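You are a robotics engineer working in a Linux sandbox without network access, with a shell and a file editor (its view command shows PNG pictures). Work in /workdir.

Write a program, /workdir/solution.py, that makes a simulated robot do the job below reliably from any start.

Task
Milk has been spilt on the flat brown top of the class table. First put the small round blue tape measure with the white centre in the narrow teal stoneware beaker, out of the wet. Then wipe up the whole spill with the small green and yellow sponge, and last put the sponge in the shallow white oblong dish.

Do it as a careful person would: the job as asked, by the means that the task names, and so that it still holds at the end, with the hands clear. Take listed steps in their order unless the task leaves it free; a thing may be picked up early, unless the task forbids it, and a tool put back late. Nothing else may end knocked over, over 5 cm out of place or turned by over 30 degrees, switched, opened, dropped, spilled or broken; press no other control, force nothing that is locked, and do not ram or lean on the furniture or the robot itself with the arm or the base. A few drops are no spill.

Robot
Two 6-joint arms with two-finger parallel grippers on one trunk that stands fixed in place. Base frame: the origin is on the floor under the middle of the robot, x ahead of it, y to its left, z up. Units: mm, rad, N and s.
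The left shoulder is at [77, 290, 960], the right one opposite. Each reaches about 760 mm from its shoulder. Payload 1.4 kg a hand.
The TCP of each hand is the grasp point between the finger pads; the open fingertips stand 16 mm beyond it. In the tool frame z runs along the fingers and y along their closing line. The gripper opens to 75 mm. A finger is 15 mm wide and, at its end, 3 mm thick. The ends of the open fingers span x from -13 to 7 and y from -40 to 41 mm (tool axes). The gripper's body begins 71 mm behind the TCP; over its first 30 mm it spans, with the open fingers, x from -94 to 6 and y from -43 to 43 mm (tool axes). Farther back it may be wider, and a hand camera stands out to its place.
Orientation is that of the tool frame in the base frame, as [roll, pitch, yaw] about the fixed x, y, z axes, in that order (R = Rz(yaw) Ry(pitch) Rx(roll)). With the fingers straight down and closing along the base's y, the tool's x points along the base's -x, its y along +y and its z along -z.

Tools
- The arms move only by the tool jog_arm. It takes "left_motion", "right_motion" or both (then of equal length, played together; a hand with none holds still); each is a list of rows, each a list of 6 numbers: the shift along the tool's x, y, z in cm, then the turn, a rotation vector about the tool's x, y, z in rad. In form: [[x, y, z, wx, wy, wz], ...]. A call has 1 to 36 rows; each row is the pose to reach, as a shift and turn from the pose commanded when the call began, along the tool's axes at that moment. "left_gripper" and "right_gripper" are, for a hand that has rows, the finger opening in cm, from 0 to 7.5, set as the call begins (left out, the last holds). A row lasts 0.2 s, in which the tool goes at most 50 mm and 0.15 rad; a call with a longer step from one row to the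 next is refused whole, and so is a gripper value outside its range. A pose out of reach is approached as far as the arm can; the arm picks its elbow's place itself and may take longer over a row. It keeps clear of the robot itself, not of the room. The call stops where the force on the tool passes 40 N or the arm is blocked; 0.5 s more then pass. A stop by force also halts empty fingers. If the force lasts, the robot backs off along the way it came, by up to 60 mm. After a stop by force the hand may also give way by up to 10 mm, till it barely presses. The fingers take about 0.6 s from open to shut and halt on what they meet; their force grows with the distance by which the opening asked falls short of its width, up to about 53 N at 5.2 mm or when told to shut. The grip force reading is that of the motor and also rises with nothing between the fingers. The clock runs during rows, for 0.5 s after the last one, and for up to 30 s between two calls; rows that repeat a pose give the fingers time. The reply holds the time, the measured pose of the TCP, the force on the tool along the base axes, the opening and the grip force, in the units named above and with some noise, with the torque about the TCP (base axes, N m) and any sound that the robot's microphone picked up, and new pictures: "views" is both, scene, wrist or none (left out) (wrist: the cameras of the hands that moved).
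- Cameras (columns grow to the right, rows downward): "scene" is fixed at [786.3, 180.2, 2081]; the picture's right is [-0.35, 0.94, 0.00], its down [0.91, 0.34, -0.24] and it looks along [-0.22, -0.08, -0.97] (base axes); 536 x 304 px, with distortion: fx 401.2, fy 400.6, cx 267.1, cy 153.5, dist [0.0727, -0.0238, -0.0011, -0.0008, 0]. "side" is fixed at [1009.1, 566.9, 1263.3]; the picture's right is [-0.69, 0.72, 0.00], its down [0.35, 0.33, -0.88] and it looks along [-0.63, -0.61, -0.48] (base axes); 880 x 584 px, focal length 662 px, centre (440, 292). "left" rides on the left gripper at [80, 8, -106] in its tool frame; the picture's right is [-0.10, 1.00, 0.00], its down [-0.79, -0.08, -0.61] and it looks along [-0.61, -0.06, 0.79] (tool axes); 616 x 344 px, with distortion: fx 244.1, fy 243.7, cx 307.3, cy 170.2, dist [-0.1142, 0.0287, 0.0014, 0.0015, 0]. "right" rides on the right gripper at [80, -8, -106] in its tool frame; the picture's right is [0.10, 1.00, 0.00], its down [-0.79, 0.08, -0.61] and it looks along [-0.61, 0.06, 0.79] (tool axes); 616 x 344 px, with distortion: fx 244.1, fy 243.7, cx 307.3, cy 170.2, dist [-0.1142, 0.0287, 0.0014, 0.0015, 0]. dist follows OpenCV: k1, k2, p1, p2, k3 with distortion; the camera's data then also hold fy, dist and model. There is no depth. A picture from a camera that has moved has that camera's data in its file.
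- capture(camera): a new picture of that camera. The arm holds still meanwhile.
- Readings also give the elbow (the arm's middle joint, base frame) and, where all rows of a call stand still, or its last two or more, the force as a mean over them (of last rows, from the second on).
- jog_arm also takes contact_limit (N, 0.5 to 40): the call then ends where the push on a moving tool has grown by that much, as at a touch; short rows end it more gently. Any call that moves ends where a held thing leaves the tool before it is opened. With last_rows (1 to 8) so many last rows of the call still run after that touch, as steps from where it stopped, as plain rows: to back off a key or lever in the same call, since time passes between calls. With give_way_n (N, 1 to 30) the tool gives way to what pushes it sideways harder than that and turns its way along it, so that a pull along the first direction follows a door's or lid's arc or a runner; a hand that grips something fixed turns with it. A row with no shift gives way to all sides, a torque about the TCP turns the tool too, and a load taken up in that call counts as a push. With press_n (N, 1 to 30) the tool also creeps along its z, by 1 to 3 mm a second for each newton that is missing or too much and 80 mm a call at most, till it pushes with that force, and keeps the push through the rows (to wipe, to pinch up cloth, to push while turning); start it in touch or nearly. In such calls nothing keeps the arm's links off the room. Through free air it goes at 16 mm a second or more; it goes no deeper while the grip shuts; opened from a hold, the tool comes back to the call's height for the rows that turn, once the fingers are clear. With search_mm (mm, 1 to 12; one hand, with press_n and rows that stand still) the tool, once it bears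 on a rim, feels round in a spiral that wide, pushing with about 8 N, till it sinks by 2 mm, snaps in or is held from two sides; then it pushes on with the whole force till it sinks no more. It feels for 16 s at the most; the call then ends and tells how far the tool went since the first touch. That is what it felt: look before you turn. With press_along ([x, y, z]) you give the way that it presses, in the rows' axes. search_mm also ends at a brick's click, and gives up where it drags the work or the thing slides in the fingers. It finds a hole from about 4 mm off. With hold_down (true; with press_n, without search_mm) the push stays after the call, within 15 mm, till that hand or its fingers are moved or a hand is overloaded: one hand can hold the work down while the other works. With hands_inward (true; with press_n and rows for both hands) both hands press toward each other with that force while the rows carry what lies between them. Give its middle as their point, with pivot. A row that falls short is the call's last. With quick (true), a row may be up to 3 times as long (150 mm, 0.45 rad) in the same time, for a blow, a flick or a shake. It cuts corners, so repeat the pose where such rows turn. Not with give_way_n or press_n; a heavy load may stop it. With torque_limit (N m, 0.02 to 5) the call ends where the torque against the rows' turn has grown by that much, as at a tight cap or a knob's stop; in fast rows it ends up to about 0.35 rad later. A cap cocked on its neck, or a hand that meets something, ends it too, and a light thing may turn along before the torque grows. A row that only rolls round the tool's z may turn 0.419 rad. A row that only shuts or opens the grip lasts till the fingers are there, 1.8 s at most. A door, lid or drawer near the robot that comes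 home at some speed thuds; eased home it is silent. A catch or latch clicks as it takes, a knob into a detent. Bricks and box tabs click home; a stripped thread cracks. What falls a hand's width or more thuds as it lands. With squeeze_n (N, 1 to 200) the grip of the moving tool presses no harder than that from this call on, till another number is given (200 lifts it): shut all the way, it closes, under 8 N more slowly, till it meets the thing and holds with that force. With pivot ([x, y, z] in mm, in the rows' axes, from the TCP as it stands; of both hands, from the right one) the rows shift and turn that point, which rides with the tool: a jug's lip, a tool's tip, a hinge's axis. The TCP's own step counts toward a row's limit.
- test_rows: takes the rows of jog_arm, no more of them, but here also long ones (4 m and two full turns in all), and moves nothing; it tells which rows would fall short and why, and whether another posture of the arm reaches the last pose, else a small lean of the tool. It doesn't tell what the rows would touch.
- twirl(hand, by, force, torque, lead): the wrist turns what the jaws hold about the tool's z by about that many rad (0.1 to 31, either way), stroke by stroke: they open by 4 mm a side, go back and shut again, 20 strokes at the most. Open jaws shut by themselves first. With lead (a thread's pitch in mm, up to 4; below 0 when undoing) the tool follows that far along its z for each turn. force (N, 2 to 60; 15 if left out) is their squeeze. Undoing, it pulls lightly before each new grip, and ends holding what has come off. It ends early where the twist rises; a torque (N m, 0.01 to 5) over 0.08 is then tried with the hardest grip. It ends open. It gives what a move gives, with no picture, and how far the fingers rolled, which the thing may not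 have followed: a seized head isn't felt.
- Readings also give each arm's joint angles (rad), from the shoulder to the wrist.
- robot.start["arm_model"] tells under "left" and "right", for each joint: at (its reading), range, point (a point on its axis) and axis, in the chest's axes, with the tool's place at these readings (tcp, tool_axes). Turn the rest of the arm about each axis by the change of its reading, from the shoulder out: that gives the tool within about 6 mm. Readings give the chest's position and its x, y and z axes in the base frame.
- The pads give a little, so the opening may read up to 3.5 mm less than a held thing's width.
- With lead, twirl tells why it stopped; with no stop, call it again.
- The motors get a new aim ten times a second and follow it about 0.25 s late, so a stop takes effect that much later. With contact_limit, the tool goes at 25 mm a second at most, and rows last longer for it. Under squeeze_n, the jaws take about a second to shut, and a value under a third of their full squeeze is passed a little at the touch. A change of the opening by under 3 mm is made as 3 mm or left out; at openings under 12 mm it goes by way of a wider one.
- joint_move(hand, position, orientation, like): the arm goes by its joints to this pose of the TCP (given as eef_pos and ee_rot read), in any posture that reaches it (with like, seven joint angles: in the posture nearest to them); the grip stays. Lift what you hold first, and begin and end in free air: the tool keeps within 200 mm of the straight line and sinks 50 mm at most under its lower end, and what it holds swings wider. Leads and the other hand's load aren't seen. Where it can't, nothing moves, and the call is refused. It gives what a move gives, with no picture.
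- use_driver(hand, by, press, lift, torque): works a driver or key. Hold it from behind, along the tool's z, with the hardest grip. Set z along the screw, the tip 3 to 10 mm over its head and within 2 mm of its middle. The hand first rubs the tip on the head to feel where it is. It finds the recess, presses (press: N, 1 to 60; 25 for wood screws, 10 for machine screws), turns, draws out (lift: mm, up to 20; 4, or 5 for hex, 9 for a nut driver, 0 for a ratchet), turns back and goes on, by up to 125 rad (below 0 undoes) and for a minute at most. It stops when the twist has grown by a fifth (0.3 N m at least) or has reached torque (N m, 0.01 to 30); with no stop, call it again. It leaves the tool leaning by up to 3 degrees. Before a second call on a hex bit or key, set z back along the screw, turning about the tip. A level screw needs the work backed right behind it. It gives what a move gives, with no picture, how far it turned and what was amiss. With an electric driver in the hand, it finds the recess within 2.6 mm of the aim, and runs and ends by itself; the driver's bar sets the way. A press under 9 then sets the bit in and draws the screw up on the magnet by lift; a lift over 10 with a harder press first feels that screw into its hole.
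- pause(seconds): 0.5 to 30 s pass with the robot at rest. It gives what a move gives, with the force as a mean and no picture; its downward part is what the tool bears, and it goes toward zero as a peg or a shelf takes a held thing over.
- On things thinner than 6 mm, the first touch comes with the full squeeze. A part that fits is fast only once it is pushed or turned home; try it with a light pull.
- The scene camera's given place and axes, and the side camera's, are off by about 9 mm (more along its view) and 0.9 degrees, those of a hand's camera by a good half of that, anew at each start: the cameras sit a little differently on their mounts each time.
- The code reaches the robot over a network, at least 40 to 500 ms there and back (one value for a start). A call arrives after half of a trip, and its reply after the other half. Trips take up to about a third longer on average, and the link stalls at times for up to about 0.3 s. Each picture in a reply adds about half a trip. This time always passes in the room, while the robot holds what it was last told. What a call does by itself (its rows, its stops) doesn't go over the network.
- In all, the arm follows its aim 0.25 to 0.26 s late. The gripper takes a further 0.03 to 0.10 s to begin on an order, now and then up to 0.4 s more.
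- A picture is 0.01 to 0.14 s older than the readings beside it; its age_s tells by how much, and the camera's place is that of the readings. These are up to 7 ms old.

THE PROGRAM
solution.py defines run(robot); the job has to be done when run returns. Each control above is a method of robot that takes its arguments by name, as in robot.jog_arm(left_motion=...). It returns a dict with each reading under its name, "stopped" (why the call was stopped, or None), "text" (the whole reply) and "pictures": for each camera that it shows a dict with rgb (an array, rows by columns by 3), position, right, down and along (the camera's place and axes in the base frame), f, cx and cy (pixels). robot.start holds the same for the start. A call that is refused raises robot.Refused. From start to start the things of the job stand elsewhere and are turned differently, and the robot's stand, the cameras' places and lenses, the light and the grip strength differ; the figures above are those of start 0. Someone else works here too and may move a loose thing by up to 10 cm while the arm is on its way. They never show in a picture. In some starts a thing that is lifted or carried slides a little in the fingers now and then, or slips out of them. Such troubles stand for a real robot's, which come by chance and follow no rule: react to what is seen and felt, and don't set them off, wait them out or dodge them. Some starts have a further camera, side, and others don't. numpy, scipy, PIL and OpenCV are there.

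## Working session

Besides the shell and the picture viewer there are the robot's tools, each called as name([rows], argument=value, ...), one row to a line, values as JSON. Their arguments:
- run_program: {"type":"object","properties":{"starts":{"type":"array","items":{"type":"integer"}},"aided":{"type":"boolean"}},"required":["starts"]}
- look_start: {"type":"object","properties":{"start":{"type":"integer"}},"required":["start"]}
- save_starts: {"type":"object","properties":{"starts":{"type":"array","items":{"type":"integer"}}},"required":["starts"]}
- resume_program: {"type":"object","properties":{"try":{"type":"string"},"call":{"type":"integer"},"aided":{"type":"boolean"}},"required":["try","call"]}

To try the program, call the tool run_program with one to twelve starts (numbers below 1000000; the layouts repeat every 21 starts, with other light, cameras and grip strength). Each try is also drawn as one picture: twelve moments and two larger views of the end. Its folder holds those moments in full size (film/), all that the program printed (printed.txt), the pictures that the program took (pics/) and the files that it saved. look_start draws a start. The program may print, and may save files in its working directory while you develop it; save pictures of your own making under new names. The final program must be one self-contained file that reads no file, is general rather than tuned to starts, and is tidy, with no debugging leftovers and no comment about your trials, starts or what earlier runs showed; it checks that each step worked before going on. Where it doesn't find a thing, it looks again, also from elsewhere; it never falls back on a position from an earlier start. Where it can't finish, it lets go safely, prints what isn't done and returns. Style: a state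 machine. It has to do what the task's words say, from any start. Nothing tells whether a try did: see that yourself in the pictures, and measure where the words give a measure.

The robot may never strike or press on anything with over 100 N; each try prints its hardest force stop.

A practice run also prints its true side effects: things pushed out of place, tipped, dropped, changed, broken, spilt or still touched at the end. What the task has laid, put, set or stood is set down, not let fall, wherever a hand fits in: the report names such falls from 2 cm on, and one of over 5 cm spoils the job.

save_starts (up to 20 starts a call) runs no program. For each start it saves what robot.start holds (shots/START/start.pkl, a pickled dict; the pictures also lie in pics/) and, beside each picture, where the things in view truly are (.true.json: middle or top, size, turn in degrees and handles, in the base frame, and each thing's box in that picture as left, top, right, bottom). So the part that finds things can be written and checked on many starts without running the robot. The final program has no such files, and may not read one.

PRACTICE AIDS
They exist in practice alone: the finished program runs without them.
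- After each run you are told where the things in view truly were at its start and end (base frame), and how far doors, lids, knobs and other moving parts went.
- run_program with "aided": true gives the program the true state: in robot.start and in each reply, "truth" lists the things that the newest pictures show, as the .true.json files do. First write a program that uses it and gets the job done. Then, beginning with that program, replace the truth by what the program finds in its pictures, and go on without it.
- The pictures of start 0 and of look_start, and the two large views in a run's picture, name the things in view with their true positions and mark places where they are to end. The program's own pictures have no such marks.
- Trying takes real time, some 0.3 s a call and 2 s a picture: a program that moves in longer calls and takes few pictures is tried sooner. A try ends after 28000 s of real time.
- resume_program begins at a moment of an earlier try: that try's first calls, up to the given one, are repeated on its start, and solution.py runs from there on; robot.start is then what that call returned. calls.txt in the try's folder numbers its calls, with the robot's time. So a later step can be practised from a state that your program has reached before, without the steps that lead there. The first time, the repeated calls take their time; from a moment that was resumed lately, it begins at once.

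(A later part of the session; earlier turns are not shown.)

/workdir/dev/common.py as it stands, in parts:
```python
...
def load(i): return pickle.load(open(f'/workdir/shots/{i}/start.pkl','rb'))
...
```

```bash
cd /workdir; ls; ls dev runs; cat dev/lib0.py; cat dev/lib1.py; cat dev/common.py
```

```text
dev
pics
runs
shots
solution.py
start0
dev:
a1.py
a2.py
a3.py
a4.py
a5.py
a6.py
a7.py
a8.py
common.py
dims.pkl
e1.py
e2.py
e3.py
e4.py
e5.py
fing.pkl
lib0.py
lib1.py
m.png
m1.png
m2.png
mont.py
pm.py
poses.pkl
trk.py

runs:
003_start0
004_start0
005_start0
006_start0
007_start1
007_start14
007_start15
007_start19
007_start2
007_start3
007_start4
007_start5
import pickle, time
import numpy as np, cv2
from scipy.spatial.transform import Rotation
np.set_printoptions(precision=1,suppress=True,linewidth=200)
def rotvec(v): return cv2.Rodrigues(np.asarray(v,float))[0]
def log_rot(R): return Rotation.from_matrix(R).as_rotvec()
def aim(yaw,pitch):
    c,s=np.cos(pitch),np.sin(pitch)
    return rotvec([0,0,yaw])@np.array([[-c,0,s],[0,1,0],[-s,0,-c]])
class Kin:
    def __init__(s,m,chest):
        use=[i for i,a in enumerate(m['axis']) if np.linalg.norm(a)>.5]; s.use=use
        s.at=np.array(m['at'])[use]; s.rng=np.array(m['range'])[use]
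        s.pt=np.array(m['point'])[use]+chest; a=np.array(m['axis'])[use]; s.ax=a/np.linalg.norm(a,axis=1)[:,None]
        s.tcp=np.array(m['tcp'])+chest; s.R=Rotation.from_matrix(np.array(m['tool_axes']).T).as_matrix()
    def fk(s,q,jac=False):
        R=np.eye(3);t=np.zeros(3);P=[];A=[]
        for i in range(6):
            P.append(R@s.pt[i]+t);A.append(R@s.ax[i])
            Ri=rotvec(s.ax[i]*(q[i]-s.at[i])); t=t+R@(s.pt[i]-Ri@s.pt[i]); R=R@Ri
        p=R@s.tcp+t
        if not jac: return p,R@s.R
        A=np.array(A);P=np.array(P)
        return p,R@s.R,np.vstack([np.cross(A,p-P).T,A.T]),P
    def ik(s,p,R,q=None):
        q=s.at.copy() if q is None else np.array(q,float)
        for _ in range(60):
            pp,RR,J,_=s.fk(q,True); e=np.r_[p-pp,200*log_rot(R@RR.T)]; J[3:]*=200
            if np.linalg.norm(e)<.05: break
            d=np.linalg.solve(J.T@J+25*np.eye(6),J.T@e); q=np.clip(q+d*min(1,.4/np.abs(d).max()),s.rng[:,0],s.rng[:,1])
        return q,np.linalg.norm(e)
LOG=[]
def save():
    pickle.dump(LOG,open('log.pkl','wb'))
def thing(r,n):
    for t in r.get('truth',[]) if isinstance(r.get('truth'),list) else r.get('truth',{}).get('things',[]):
        if t['name']==n: return t
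class Arm:
    def __init__(s,robot,h):
        s.robot=robot;s.h=h;s.r=robot.start
        s.kin=Kin(robot.start['arm_model'][h],np.array([0,0,960.])) if 'arm_model' in robot.start else None
        s.read(robot.start);s.cp=s.p.copy();s.cR=s.R.copy()
    def read(s,r):
        s.r=r;h=s.h;s.p=np.array(r[h+'_eef_pos']);s.R=Rotation.from_euler('xyz',r[h+'_ee_rot']).as_matrix()
        s.F=np.array(r[h+'_ft_force']);s.gap=r[h+'_finger_gap']
    def path(s,poses,tag='',grip=None,views='none',**kw):
        rows=[list(map(float,np.r_[s.cR.T@(p-s.cp)/10,log_rot(s.cR.T@R)])) for p,R in poses]
        a={s.h+'_motion':rows}
        if grip is not None: a[s.h+'_gripper']=grip/10
        r=s.robot.jog_arm(views=views,**a,**kw); s.read(r)
        s.cp,s.cR=np.array(poses[-1][0],float),poses[-1][1]
        print(f"{r['time']:.1f} {tag} p",s.p,'p-c',s.p-s.cp,'dR',np.degrees(log_rot(s.R@s.cR.T)),'F',s.F,'gap',s.gap,r[s.h+'_grasp_force'],r['stopped'] or '')
        LOG.append(dict(tag=tag,h=s.h,cp=s.cp,cR=s.cR,r=r))
        if r['stopped']: s.cp=s.p.copy()
        return r
    def go(s,p,R=None,step=25,hold=1,**kw):
        p=np.array(p,float);R=s.cR if R is None else R
        w=log_rot(s.cR.T@R);n=int(max(1,np.ceil(np.linalg.norm(p-s.cp)/step),np.ceil(np.linalg.norm(w)/.1)))
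        return s.path([(s.cp+(p-s.cp)*k/n,s.cR@rotvec(w*k/n)) for k in range(1,n+1)]+[(p,R)]*hold,**kw)
    def rel(s,d,**kw): return s.go(s.cp+np.array(d,float),**kw)
rad=np.radians
import pickle,json,glob,numpy as np,cv2
from scipy.spatial.transform import Rotation as Ro
np.set_printoptions(precision=2,suppress=True,linewidth=160)
def load(i): return pickle.load(open(f'/workdir/shots/{i}/start.pkl','rb'))
def truth(i,cam): return {t['name']:t for t in json.load(open(f'/workdir/shots/{i}/pics/000_{cam}.true.json'))['things']}
def K(p): return np.array([[p['f'],0,p['cx']],[0,p.get('fy',p['f']),p['cy']],[0,0,1.]])
def D(p): return np.array(p.get('dist',[0,0,0,0,0]),float)
def Rc(p): return np.array([p['right'],p['down'],p['along']],float).T
def proj(p,X):
    X=(np.atleast_2d(X)-np.array(p['position']))@Rc(p)
    return cv2.projectPoints(X.astype(float),np.zeros(3),np.zeros(3),K(p),D(p))[0][:,0]
def back(p,uv,z):
    n=cv2.undistortPoints(np.array(uv,float).reshape(-1,1,2),K(p),D(p))[:,0]
    d=np.c_[n,np.ones(len(n))]@Rc(p).T; o=np.array(p['position'])
    return o+d*((z-o[2])/d[:,2])[:,None]
```

```bash
cd /workdir; cat dev/trk.py; echo ------; cat dev/a5.py; echo ------; cat dev/a7.py; echo -----; cat dev/pm.py; cat dev/e5.py
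```

```text
from common import *
from lib0 import rotvec,log_rot,Kin
from scipy.optimize import least_squares
np.set_printoptions(precision=1)
class View:
    def __init__(s,p):
        s.rgb=np.asarray(p['rgb'],np.float32);s.R=Ro.from_matrix(Rc(p)).as_matrix();s.p=np.array(p['position'],float)
        s.f=np.array([p['f'],p.get('fy',p['f'])]);s.c=np.array([p['cx'],p['cy']]);s.k=D(p)
    def pix(s,X):
        z=np.maximum(X[:,2],1);x,y=X[:,0]/z,X[:,1]/z;r=x*x+y*y;k=s.k;g=1+r*(k[0]+r*(k[1]+r*k[4]))
        return np.c_[x*g+2*k[2]*x*y+k[3]*(r+2*x*x),y*g+k[2]*(r+2*y*y)+2*k[3]*x*y]*s.f+s.c
def ring(r,z,n=48):
    a=np.linspace(0,2*np.pi,n,endpoint=False);return np.c_[r*np.cos(a),r*np.sin(a),np.full(n,z)]
def slab(l,w,c,z):
    q=ring(c,z,32);a=np.linspace(0,2*np.pi,32,endpoint=False)+.01
    return q+np.c_[np.sign(np.cos(a))*(l/2-c),np.sign(np.sin(a))*(w/2-c),0*a]
def shapes(d):
    return dict(tape=[np.vstack([ring(d['tr']-d['tb'],0),ring(d['tr'],d['tb']),ring(d['tr'],d['th']-d['tb']),ring(d['tr']-d['tb'],d['th'])])],
      beaker=[np.vstack([ring(d['b0'],0),ring(d['b1'],d['bz']),ring(d['b2'],d['bh']-1),ring(d['b2']-1,d['bh'])])],
      green=[np.vstack([slab(d['sl'],d['sw'],d['sc'],d['sg']),slab(d['sl'],d['sw'],d['sc'],d['sh']-d['sb']),slab(d['sl']-2*d['sb'],d['sw']-2*d['sb'],d['sc'],d['sh'])])],
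      dish=[np.vstack([slab(d['dl']-d['dd'],d['dw']-d['dd'],2,0),slab(d['dl'],d['dw'],2,d['dh'])])])
DIM=dict(tr=25.5,tb=1.5,th=16,b0=27,b1=30,bz=10,b2=41,bh=86,sl=90,sw=60,sc=6,sg=24,sh=32,sb=2,dl=144,dw=84,dd=0,dh=16)
def contour(v,X,n=80):
    """X camera-frame vertices -> (i,j,t) samples on the hull"""
    h=cv2.convexHull((X[:,:2]/X[:,2:]*1000).astype(np.float32),returnPoints=False,clockwise=False)[:,0]
    j=np.roll(h,-1);uv=v.pix(X);L=np.linalg.norm(uv[j]-uv[h],axis=1);S=np.r_[0,np.cumsum(L)]
    s=(np.arange(n)+.5)*S[-1]/n;k=np.searchsorted(S,s)-1;t=((s-S[k])/L[k])[:,None]
    a,b=X[h[k]],X[j[k]];P=a+t*(b-a);u=v.pix(P);T=v.pix(P+.01*(b-a))-u;T/=np.linalg.norm(T,axis=1)[:,None]
    return h[k],j[k],t,u,np.c_[T[:,1],-T[:,0]]
def sample(im,uv): return cv2.remap(im,uv[...,0].astype(np.float32),uv[...,1].astype(np.float32),cv2.INTER_LINEAR,borderMode=cv2.BORDER_REPLICATE)
def edges(v,u,n,reach):
    s=np.arange(-reach-4,reach+4.1,.5);t=np.c_[-n[:,1],n[:,0]]
    P=u[:,None]+s[None,:,None]*n[:,None]
    c=sum(sample(v.rgb,P+k*t[:,None]) for k in(-1,0,1))/3
    m=np.log((c[...,1]+8)/(c[...,0]+8))
    step=(m[:,:-8]-m[:,8:])[:,4:-4]
    k=np.argmax(step-.004*np.abs(s[8:-8]),1);i=np.arange(len(u));st=step[i,k];k=k+8
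    w=c[i[:,None],k[:,None]+np.arange(-6,7)];d=w[:,0]-w[:,-1]
    a=np.clip(((w-w[:,-1:])*d[:,None]).sum(2)/((d*d).sum(1)[:,None]+1e-6),0,1)
    off=s[k]+.5*(a.sum(1)-6.5)
    e=u+off[:,None]*n;H,W=v.rgb.shape[:2]
    ok=(st>.12)&(e[:,0]>4)&(e[:,0]<W-5)&(e[:,1]>4)&(e[:,1]<H-5)&(u[:,1]>0)&(u[:,0]>0)&(u[:,0]<W)
    return e,ok
------
from a4 import *
from scipy.sparse import lil_matrix
VS=load_views()
for V,(sc,x,nm) in zip(VS,pickle.load(open('poses.pkl','rb'))): V['x']=x;V['names']=nm
d=pickle.load(open('dims.pkl','rb'));d.update(dl=160,dw=100,dd=2,dh=16);keys=['tr','b0','b1','b2','bh','sl','sw','sc','sg','sb','dl','dw','dd','dh']
use=[V for V in VS if V['tag'] not in('d_over',)]
for it in range(5):
    SH=shapes(d);A=np.zeros((len(keys),len(keys)));g=np.zeros(len(keys));tot=[]
    SHs=[shapes({**d,k:d[k]+.05}) for k in keys]
    for V in use:
        v,T=V['v'],V['T'];M=meas(v,V['x'],T,SH,3,V['names'],V['h'])
        o=least_squares(lambda x:res(v,x,T,SH,M),V['x'],loss='cauchy',f_scale=.7,x_scale=[.01]*3+[2]*3,max_nfev=8);x=V['x']=o.x
        r=res(v,x,T,SH,M);w=1/np.sqrt(1+(r/1.)**2);tot+=list(r)
        Jx=np.array([(res(v,x+e*1e-4,T,SH,M)-r)/1e-4 for e in np.eye(6)]).T*w[:,None]
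        Jd=np.array([(res(v,x,T,S,M)-r)/.05 for S in SHs]).T*w[:,None]
        Q=np.linalg.qr(Jx)[0];Jd-=Q@(Q.T@Jd);A+=Jd.T@Jd;g+=Jd.T@(r*w)
    dd=-np.linalg.solve(A+np.eye(len(keys))*2,g)
    for k,e in zip(keys,dd): d[k]+=1.3*e
    print(np.median(np.abs(tot)).round(2),{k:round(float(d[k]),1) for k in keys})
pickle.dump([(0,V['x'],V['names']) for V in VS],open('poses.pkl','wb'));pickle.dump(d,open('dims.pkl','wb'))
ims=[];SH=shapes(d)
for V in [V for V in VS if V['st']==4 and V['tag'] in('t_mid','b_pre','b_low','s_mid','w','d_pre')]:
    v=V['v'];im=cv2.resize(v.rgb[:210,70:550,::-1].astype(np.uint8),None,fx=1.6,fy=1.6,interpolation=cv2.INTER_CUBIC);R,p=cam(v,V['x'])
    for n in V['names']:
        Ro_,o=world(n,V['T']);X=(SH[n][0]@Ro_.T+o-p)@R
        if X[:,2].min()<30: continue
        for u in contour(v,X)[3]: cv2.circle(im,tuple(int(a) for a in np.round((u-[70,0]+.5)*1.6-.5)),1,(255,0,255),-1)
    ims.append(im)
cv2.imwrite('m.png',np.vstack([np.hstack(ims[i:i+2]) for i in(0,2,4)]))
for st in ():
  for V in VS:
    if V['st']!=st or V['tag'] in('d_over','b_over','t_low','s_low','s_mid'): continue
    v=V['v'];x=V['x'];tcp=np.array(V['r'][V['h']+'_eef_pos']);e=x[3:]+(rotvec(x[:3])-np.eye(3))@(tcp-v.p)
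    print(st,V['tag'],np.degrees(x[:3]),e,end=' | ' if V['tag'] not in('b_low','d_pre') else '\n')
------
from a4 import *
VS=[V for V in load_views() if V['tag'] in('t_hi','t_mid','b_far','s_far','s_hi','w')]
G={}
for V in VS: G.setdefault((V['st'],V['h']),[]).append(V['v'])
for i in range(40):
    s=load(i)
    for h in('left','right'): G.setdefault((i,h),[]).append(View(s['pictures'][h]))
def nominal(h):
    sg=1 if h=='left' else -1
    Rs=[];ps=[]
    for i in range(40):
        s=load(i);p=s['pictures'][h];R=Ro.from_euler('xyz',s[h+'_ee_rot']).as_matrix()
        Rs.append(R.T@Rc(p));ps.append(R.T@(p['position']-np.array(s[h+'_eef_pos'])))
    return Ro.from_matrix(np.mean(Rs,0)).as_matrix(),np.mean(ps,0)
N={h:nominal(h) for h in('left','right')}
np.set_printoptions(precision=3);print(N);np.set_printoptions(precision=1)
Z=np.array([15,12,6,-2,-12,-24,-36,-48.])
g0=np.r_[3+(16-Z)*.2,-13-(16-Z)*.6,7,16,1.5]
def curves(g):
    t,xi=g[:8],g[8:16];C=[]
    for s in(-1,1):
        C.append(np.c_[np.full(8,g[16]),s*(37.5+t),Z]);C.append(np.c_[xi,np.full(8,s*37.5),Z][1:])
    return C
def pts(g):
    P=[];T=[];S=[]
    for k,c in enumerate(curves(g)):
        for a,b in zip(c[:-1],c[1:]):
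            for u in(.25,.75): P.append(a+u*(b-a));T.append(b-a);S.append([1,-1,-1,1][k])
    for s in(-1,1): P.append([g[16]-1,s*(37.5+g[18]),g[17]]);T.append([0,1,0]);S.append(1)
    return np.array(P),np.array(T,float),np.array(S)
def pj(v,h,P,m): R,p=N[h];return v.pix((P-p-m[:3])@(rotvec(m[3:])@R))
def nrm(v,h,g,m):
    P,T,S=pts(g);u=pj(v,h,P,m);t=pj(v,h,P+.01*T,m)-u;t/=np.linalg.norm(t,axis=1)[:,None]
    return u,np.c_[-t[:,1],t[:,0]]*S[:,None]*np.r_[np.ones(len(S)-2),-1,-1][:,None]
def dark(c):
    x=np.log(c+8);return -(np.abs(x[...,0]-x[...,1]-.06)+np.abs(x[...,2]-x[...,1]+.03)+np.maximum(0,x.max(-1)-np.log(70)))
def fedges(v,u,n,reach):
    s=np.arange(-reach-4,reach+4.1,.5);t=np.c_[-n[:,1],n[:,0]]
    P=u[:,None]+s[None,:,None]*n[:,None]
    c=sum(sample(v.rgb,P+k*t[:,None]) for k in(-1,0,1))/3
    m=np.maximum(dark(c),-.7);step=(m[:,:-8]-m[:,8:])[:,4:-4]
    k=np.argmax(step-.004*np.abs(s[8:-8]),1);i=np.arange(len(u));st=step[i,k];k=k+8
    w=c[i[:,None],k[:,None]+np.arange(-6,7)];d=w[:,0]-w[:,-1]
    a=np.clip(((w-w[:,-1:])*d[:,None]).sum(2)/((d*d).sum(1)[:,None]+1e-6),0,1)
    return u+(s[k]+.5*(a.sum(1)-6.5))[:,None]*n,st>.2
M={}
grid=np.stack(np.meshgrid(*[np.arange(-15,16,3.)]*3),-1).reshape(-1,3)
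g=g0.copy()
for it in range(7):
    A=np.zeros((19,19));b=np.zeros(19);tot=[]
    for key,vs in G.items():
        h=key[1];v=vs[0]
        if it in(0,3):
            u,n=nrm(v,h,g,np.zeros(6));P=pts(g)[0];U=pj(v,h,(P[None]-grid[:,None]).reshape(-1,3),np.zeros(6)).reshape(len(grid),-1,2)
            F=sum(cv2.GaussianBlur(np.maximum(dark(w.rgb),-.7).astype(np.float32),(0,0),2) for w in vs)
            M[key]=np.r_[grid[np.argmax((sample(F,U-4*n)-sample(F,U+4*n)).sum(1))],0,0,0]
        for reach in ((8,5) if it<4 else (3,)):
            u,n=nrm(v,h,g,M[key]);E=[fedges(w,u,n,reach) for w in vs]
            f=lambda m,g=g:np.concatenate([((pj(v,h,P_,m)-e)*n).sum(1)[ok] for P_ in [pts(g)[0]] for e,ok in E]+[m[:3]/5*2,m[3:]/.008*2])
            M[key]=m=least_squares(f,M[key],loss='cauchy',f_scale=reach/3,x_scale=[1]*3+[.003]*3,max_nfev=5).x
        r=f(m);w=1/np.sqrt(1+(r/(reach/3))**2);w[-6:]=1;tot+=list(r)
        Jx=np.array([(f(m+e*1e-4)-r)/1e-4 for e in np.eye(6)]).T*w[:,None];Jd=np.array([(f(m,g+e*.01)-r)/.01 for e in np.eye(19)]).T*w[:,None]
        Q=np.linalg.qr(Jx)[0];Jd-=Q@(Q.T@Jd);A+=Jd.T@Jd;b+=Jd.T@(r*w)
    pr=np.r_[np.full(16,.05),1,1e4,5];g-=np.linalg.solve(A+np.diag(pr),b+pr*(g-g0))
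    print(np.median(np.abs(tot)).round(2),g)
mm=np.array(list(M.values()));print(mm[:,:3].mean(0),mm[:,:3].std(0),np.degrees(mm[:,3:]).std(0))
for k in list(G)[:8]: print(k,M[k][:3],end=' ')
ims=[]
for key in list(G)[2:8]:
    v=G[key][0];im=cv2.resize(v.rgb[90:290,110:510,::-1].astype(np.uint8),None,fx=1.35,fy=1.35,interpolation=cv2.INTER_CUBIC);im=(255*(im/255)**.7).astype(np.uint8)
    for u in nrm(v,key[1],g,M[key])[0]: cv2.circle(im,tuple(int(a) for a in np.round((u-[110,90]+.5)*1.35-.5)),1,(255,0,255),-1)
    ims.append(im)
cv2.imwrite('m.png',np.vstack([np.hstack(ims[:3]),np.hstack(ims[3:])]));pickle.dump((g,M,N),open('fing.pkl','wb'))
-----
import sys,cv2,numpy as np,glob
d=sys.argv[1]; cols=int(sys.argv[2]); sc=float(sys.argv[3]); ims=[]
names=[]
for n in sys.argv[4:]: names+=sorted(glob.glob(f'/workdir/runs/{d}*/pics/{n}*.png'))
for f in names:
    im=cv2.imread(f); k=sc*616/im.shape[1]
    im=cv2.resize(im,None,fx=k,fy=k,interpolation=cv2.INTER_AREA if k<1 else cv2.INTER_CUBIC)
    cv2.putText(im,f.split('/')[-3][8:]+' '+f.split('/')[-1][:-4],(5,15),0,.5,(0,255,255),1); ims.append(im)
H=max(i.shape[0] for i in ims);W=max(i.shape[1] for i in ims)
ims=[cv2.copyMakeBorder(i,0,H-i.shape[0],0,W-i.shape[1],0) for i in ims]
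while len(ims)%cols: ims.append(np.zeros_like(ims[0]))
cv2.imwrite('/workdir/dev/m.png',np.vstack([np.hstack(ims[i:i+cols]) for i in range(0,len(ims),cols)]))
def run(robot):
    try: main(robot)
    finally: save()
def main(robot):
    st=robot.start; LOG.append(dict(tag='start',r=st))
    T=np.array(thing(st,'tape measure')['centre']);B=np.array(thing(st,'stoneware beaker')['centre']);S=np.array(thing(st,'sponge')['centre'])
    a=Arm(robot,'right');A=lambda y,p:aim(rad(y),rad(p))
    V=dict(views='wrist',step=30)
    a.go([T[0]-10,T[1],940],A(22,10),tag='t_hi',**V)
    a.go([T[0],T[1],860],tag='t_mid',**V)
    a.go([T[0],T[1],805],tag='t_low',**V)
    a.go([T[0],T[1],900],step=30)
    a.go([470,B[1]-60,920],A(23,10),tag='b_far',**V)
    a.go([560,B[1]-40,910],A(23,30),tag='b_pre',**V)
    a.go([B[0]-10,B[1]-4,895],A(23,43),tag='b_over',**V)
    a.go([B[0]-10,B[1]-4,875],A(23,43),tag='b_low',**V)
    a.go([330,-330,980],A(0,0),step=35)
    b=Arm(robot,'left')
    b.go([450,S[1]+60,940],A(-30,5),tag='s_far',**V)
    b.go([S[0],S[1]+70,880],A(-90,20),tag='s_hi',**V)
    b.go([S[0],S[1]+45,850],A(-90,38),tag='s_mid',**V)
    b.go([S[0],S[1]+15,820],tag='s_low',**V)
    b.go([490,S[1]+150,860],A(0,30),tag='w',**V)
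    b.go([590,S[1]+30,850],A(0,38),tag='d_pre',**V)
    b.go([660,S[1]+30,820],A(0,46),tag='d_over',**V)
    b.go([330,330,980],A(0,0),step=35,views='scene',tag='park')
```

```bash
cd /workdir; cat dev/a4.py; echo -----; cat dev/e3.py; echo ----; cat dev/e4.py; cat shots/0/pics/000_scene.true.json | head -c 3500; python3 -c "
import pickle;g,M,N=pickle.load(open('dev/fing.pkl','rb'));print(g,N)"
```

```text
from trk import *
import sys
FM={h:np.median([load(i)['pictures'][h]['rgb'] for i in range(0,40,2)],0) for h in('left','right')}
def fmask(h):
    m=np.zeros((344,616),np.uint8);o=0 if h=='right' else -4
    cv2.fillPoly(m,[np.array([[235,112],[262,125],[262,260],[355,260],[345,125],[385,125],[520,250],[480,344],[130,344],[80,250]])+[o,0]],1);return m
def world(name,T):
    S=np.array(T['sponge']['centre'],float)*[1,1,0]+[0,0,740]
    return dict(tape=(np.eye(3),np.array(T['tape measure']['centre'])-[0,0,8]),beaker=(np.eye(3),S+[140,-120,0]),green=(rotvec([0,0,np.pi/2]),S),dish=(np.eye(3),S+[200,30,0]))[name]
def cam(v,x): return rotvec(x[:3])@v.R,v.p+x[3:6]
def meas(v,x,T,SH,reach,names,h):
    out=[];R,p=cam(v,x);fm=fmask(h)
    for nme in names:
        Ro_,o=world(nme,T);X=(SH[nme][0]@Ro_.T+o-p)@R
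        if X[:,2].min()<30 or np.abs(X[:,:2]/X[:,2:]).min(0).max()>1.1 or np.abs(X[:,:2]/X[:,2:]).max()>1.7: continue
        i,j,t,u,n=contour(v,X);e,ok=edges(v,u,n,reach);ee=np.clip(e.astype(int),0,[615,343]);ok&=fm[ee[:,1],ee[:,0]]==0
        if ok.sum()>15: out.append((nme,i[ok],j[ok],t[ok],e[ok],n[ok]))
    return out
def res(v,x,T,SH,M):
    R,p=cam(v,x);r=[]
    for nme,i,j,t,e,n in M:
        Ro_,o=world(nme,T);V=SH[nme][0];P=V[i]+t*(V[j]-V[i]);r.append(((v.pix((P@Ro_.T+o-p)@R)-e)*n).sum(1))
    return np.concatenate(r+[x[:3]/.2,x[3:]/40])
def load_views():
  VS=[]
  for st in (1,2,3,4,5,14,15,19):
    L=pickle.load(open(f'/workdir/runs/007_start{st}/log.pkl','rb'));T0={t['name']:t for t in L[0]['r']['truth']}
    for e in L[1:]:
        if e['tag'] in('','park'): continue
        h=e['h'];v=View(e['r']['pictures'][h]);T=dict(T0);TT={t['name']:t for t in e['r']['truth']};T.update(TT)
        VS.append(dict(st=st,tag=e['tag'],h=h,v=v,T=T,TT=TT,r=e['r'],model=L[0]['r']['arm_model'][h]))
  return VS
if __name__=='__main__':
  VS=load_views();SH=shapes(DIM)
  for V in VS:
    v=V['v'];T=V['T'];V['names']=['beaker','green','dish']+(['tape'] if 'tape measure' in V['TT'] and V['tag'][0]=='t' else [])
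    best=None
    for rx in np.radians([-6,-3,0,3,6]):
      for ry in np.radians([-6,-3,0,3,6]):
        x=np.r_[rx,ry,0,0,0,0.]
        for reach in (20,10,5,3):
            M=meas(v,x,T,SH,reach,V['names'],V['h'])
            if not M: break
            x=least_squares(lambda x:res(v,x,T,SH,M),x,loss='cauchy',f_scale=reach/4,x_scale=[.01]*3+[2]*3,max_nfev=6).x
        if not M: continue
        sc=(np.abs(res(v,x,T,SH,M))<1.2).sum()
        if best is None or sc>best[0]: best=(sc,x)
    V['sc'],V['x']=best
  pickle.dump([(V['sc'],V['x'],V['names']) for V in VS],open('poses.pkl','wb'))
  print([int(V['sc']) for V in VS])
-----
def run(robot):
    try: main(robot)
    finally: save()
def tr(r,*ns):
    for n in ns:
        t=thing(r,n)
        if t: print('     ',n,t['centre'],np.array(t['corners'])[:,2],t['top_z'])
def main(robot):
    st=robot.start; LOG.append(dict(tag='start',r=st))
    b=Arm(robot,'left')
    R=aim(0,rad(35))
    r=b.go([560,160,800],R,tag='over',views='wrist');tr(r,'sponge')
    for z in (775,765,755,745):
        r=b.go([560,160,z],tag='down',step=5,hold=3,views='wrist');tr(r,'sponge')
    r=b.go([560,230,745],tag='stroke',step=10,views='wrist');tr(r,'sponge')
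    robot.capture(camera='side')
    r=b.go([560,310,745],tag='stroke',step=10,views='both');tr(r,'sponge')
    robot.capture(camera='side')
    r=b.go([560,310,850],tag='up',step=15,views='both');tr(r,'sponge')
    robot.capture(camera='side')
----
def run(robot):
    try: main(robot)
    finally: save()
def tr(r,*ns):
    for n in ns:
        t=thing(r,n)
        if t: print('     ',n,t['centre'],np.array(t['corners'])[:,2],t['top_z'])
def main(robot):
    st=robot.start; LOG.append(dict(tag='start',r=st))
    b=Arm(robot,'left')
    R=aim(0,rad(35))
    for k,(y0,y1) in enumerate([(310,150),(150,320),(310,150),(150,320)]):
        b.go([540,y0,800],R,tag='over')
        r=b.go([540,y0,750],tag='down',step=8,hold=1)
        r=b.go([540,y1,750],tag='stroke',step=12,views='wrist');tr(r,'sponge')
        r=b.go([540,y1,830],tag='up',step=15)
        r=b.go([500,330,860],tag='away',views='both');tr(r,'sponge')
        robot.capture(camera='side')
{"time_s": 0.0, "things": [{"name": "tape measure", "centre": [394.0, -165.0, 748.0], "size": [51.0, 51.0, 16.0], "yaw": -143.0, "tilt": 0, "foot_top_z": [740.0, 756.0], "box": [205, 96, 220, 111]}, {"name": "stoneware beaker", "centre": [650.0, -50.0, 783.0], "size": [86.0, 82.0, 86.0], "yaw": 0.0, "tilt": 0, "foot_top_z": [740.0, 826.0], "box": [199, 165, 226, 192]}, {"name": "sponge", "centre": [510.0, 70.0, 756.0], "corners": [[540.0, 115.0, 769.0], [480.0, 115.0, 743.0], [480.0, 25.0, 743.0], [540.0, 25.0, 743.0]], "top_z": 772.0, "box": [248, 142, 280, 170]}, {"name": "wool soap dish", "top": [710.0, 100.0, 746.0], "size": [144.0, 84.0], "yaw": 0.0}, {"name": "cotton reel", "centre": [479.0, -67.0, 763.0], "size": [70.0, 34.0, 46.0], "yaw": -25.0, "tilt": 0, "foot_top_z": [740.0, 786.0], "box": [217, 122, 242, 146]}, {"name":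 "punch needle pack", "centre": [552.0, -211.0, 752.0], "size": [175.0, 86.0, 25.0], "yaw": -35.0, "tilt": 0, "foot_top_z": [740.0, 765.0], "box": [155, 117, 212, 161]}, {"name": "marker pen", "centre": [585.0, -73.0, 749.0], "size": [135.0, 20.0, 18.0], "yaw": -60.0, "tilt": 0, "foot_top_z": [740.0, 758.0], "box": [197, 157, 237, 169]}, {"name": "yarn ball", "centre": [674.0, -175.0, 780.0], "size": [133.0, 90.0, 80.0], "yaw": 10.0, "tilt": 0, "foot_top_z": [740.0, 820.0], "box": [160, 153, 192, 196]}]}[  1.9098563    2.99117068   3.90094358   5.48239716   7.20158264
  12.22363946  17.27400097  22.25976323 -13.6         -6.06296679
 -12.03594676 -18.75032825 -25.14193101 -32.74267821 -40.78069852
 -50.5798946    6.82978462  15.99729897   1.50465864] {'left': (array([[-9.73982052e-02, -7.87210663e-01, -6.08944137e-01],
       [ 9.95245491e-01, -7.70119112e-02, -5.96286667e-02],
       [ 4.43704156e-05, -6.11856632e-01,  7.90968685e-01]]), array([  79.47835888,    7.83369998, -106.62626066])), 'right': (array([[ 9.75154836e-02, -7.87059501e-01, -6.09120736e-01],
       [ 9.95233999e-01,  7.70366686e-02,  5.97882826e-02],
       [-1.32303609e-04, -6.12047950e-01,  7.90820643e-01]]), array([  79.55078288,   -7.7526799 , -106.89272264]))}
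```

View /workdir/start0/pics/000_side.png

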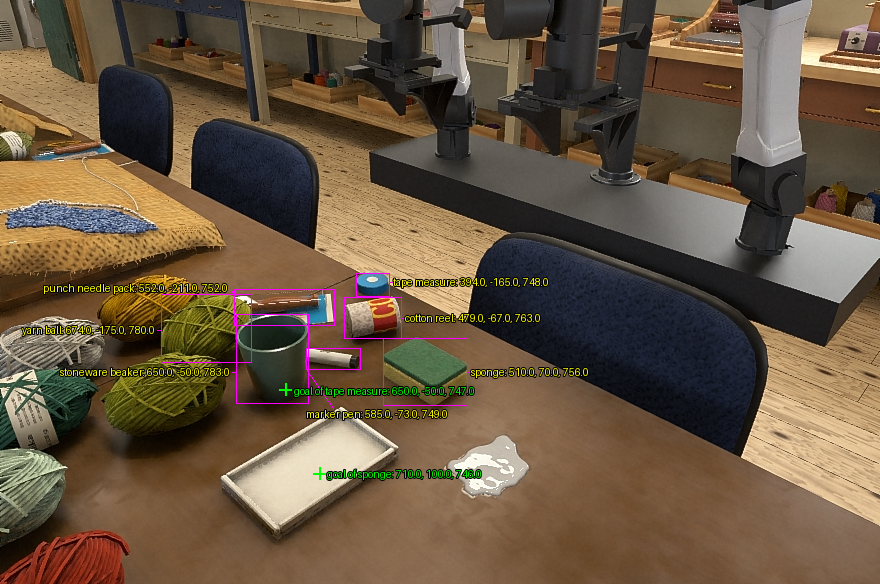

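```bash
cd /workdir; python3 dev/pm.py 007_start3 3 0.85 ""; ls runs/007_start3/pics
```

```text
000_left.json
000_left.png
000_right.json
000_right.png
000_scene.json
000_scene.png
000_side.json
000_side.png
001_right.json
001_right.png
002_right.json
002_right.png
003_right.json
003_right.png
006_right.json
006_right.png
007_right.json
007_right.png
009_right.json
009_right.png
010_right.json
010_right.png
013_left.json
013_left.png
014_left.json
014_left.png
016_left.json
016_left.png
017_left.json
017_left.png
018_left.json
018_left.png
020_left.json
020_left.png
021_left.json
021_left.png
022_scene.json
022_scene.png
```

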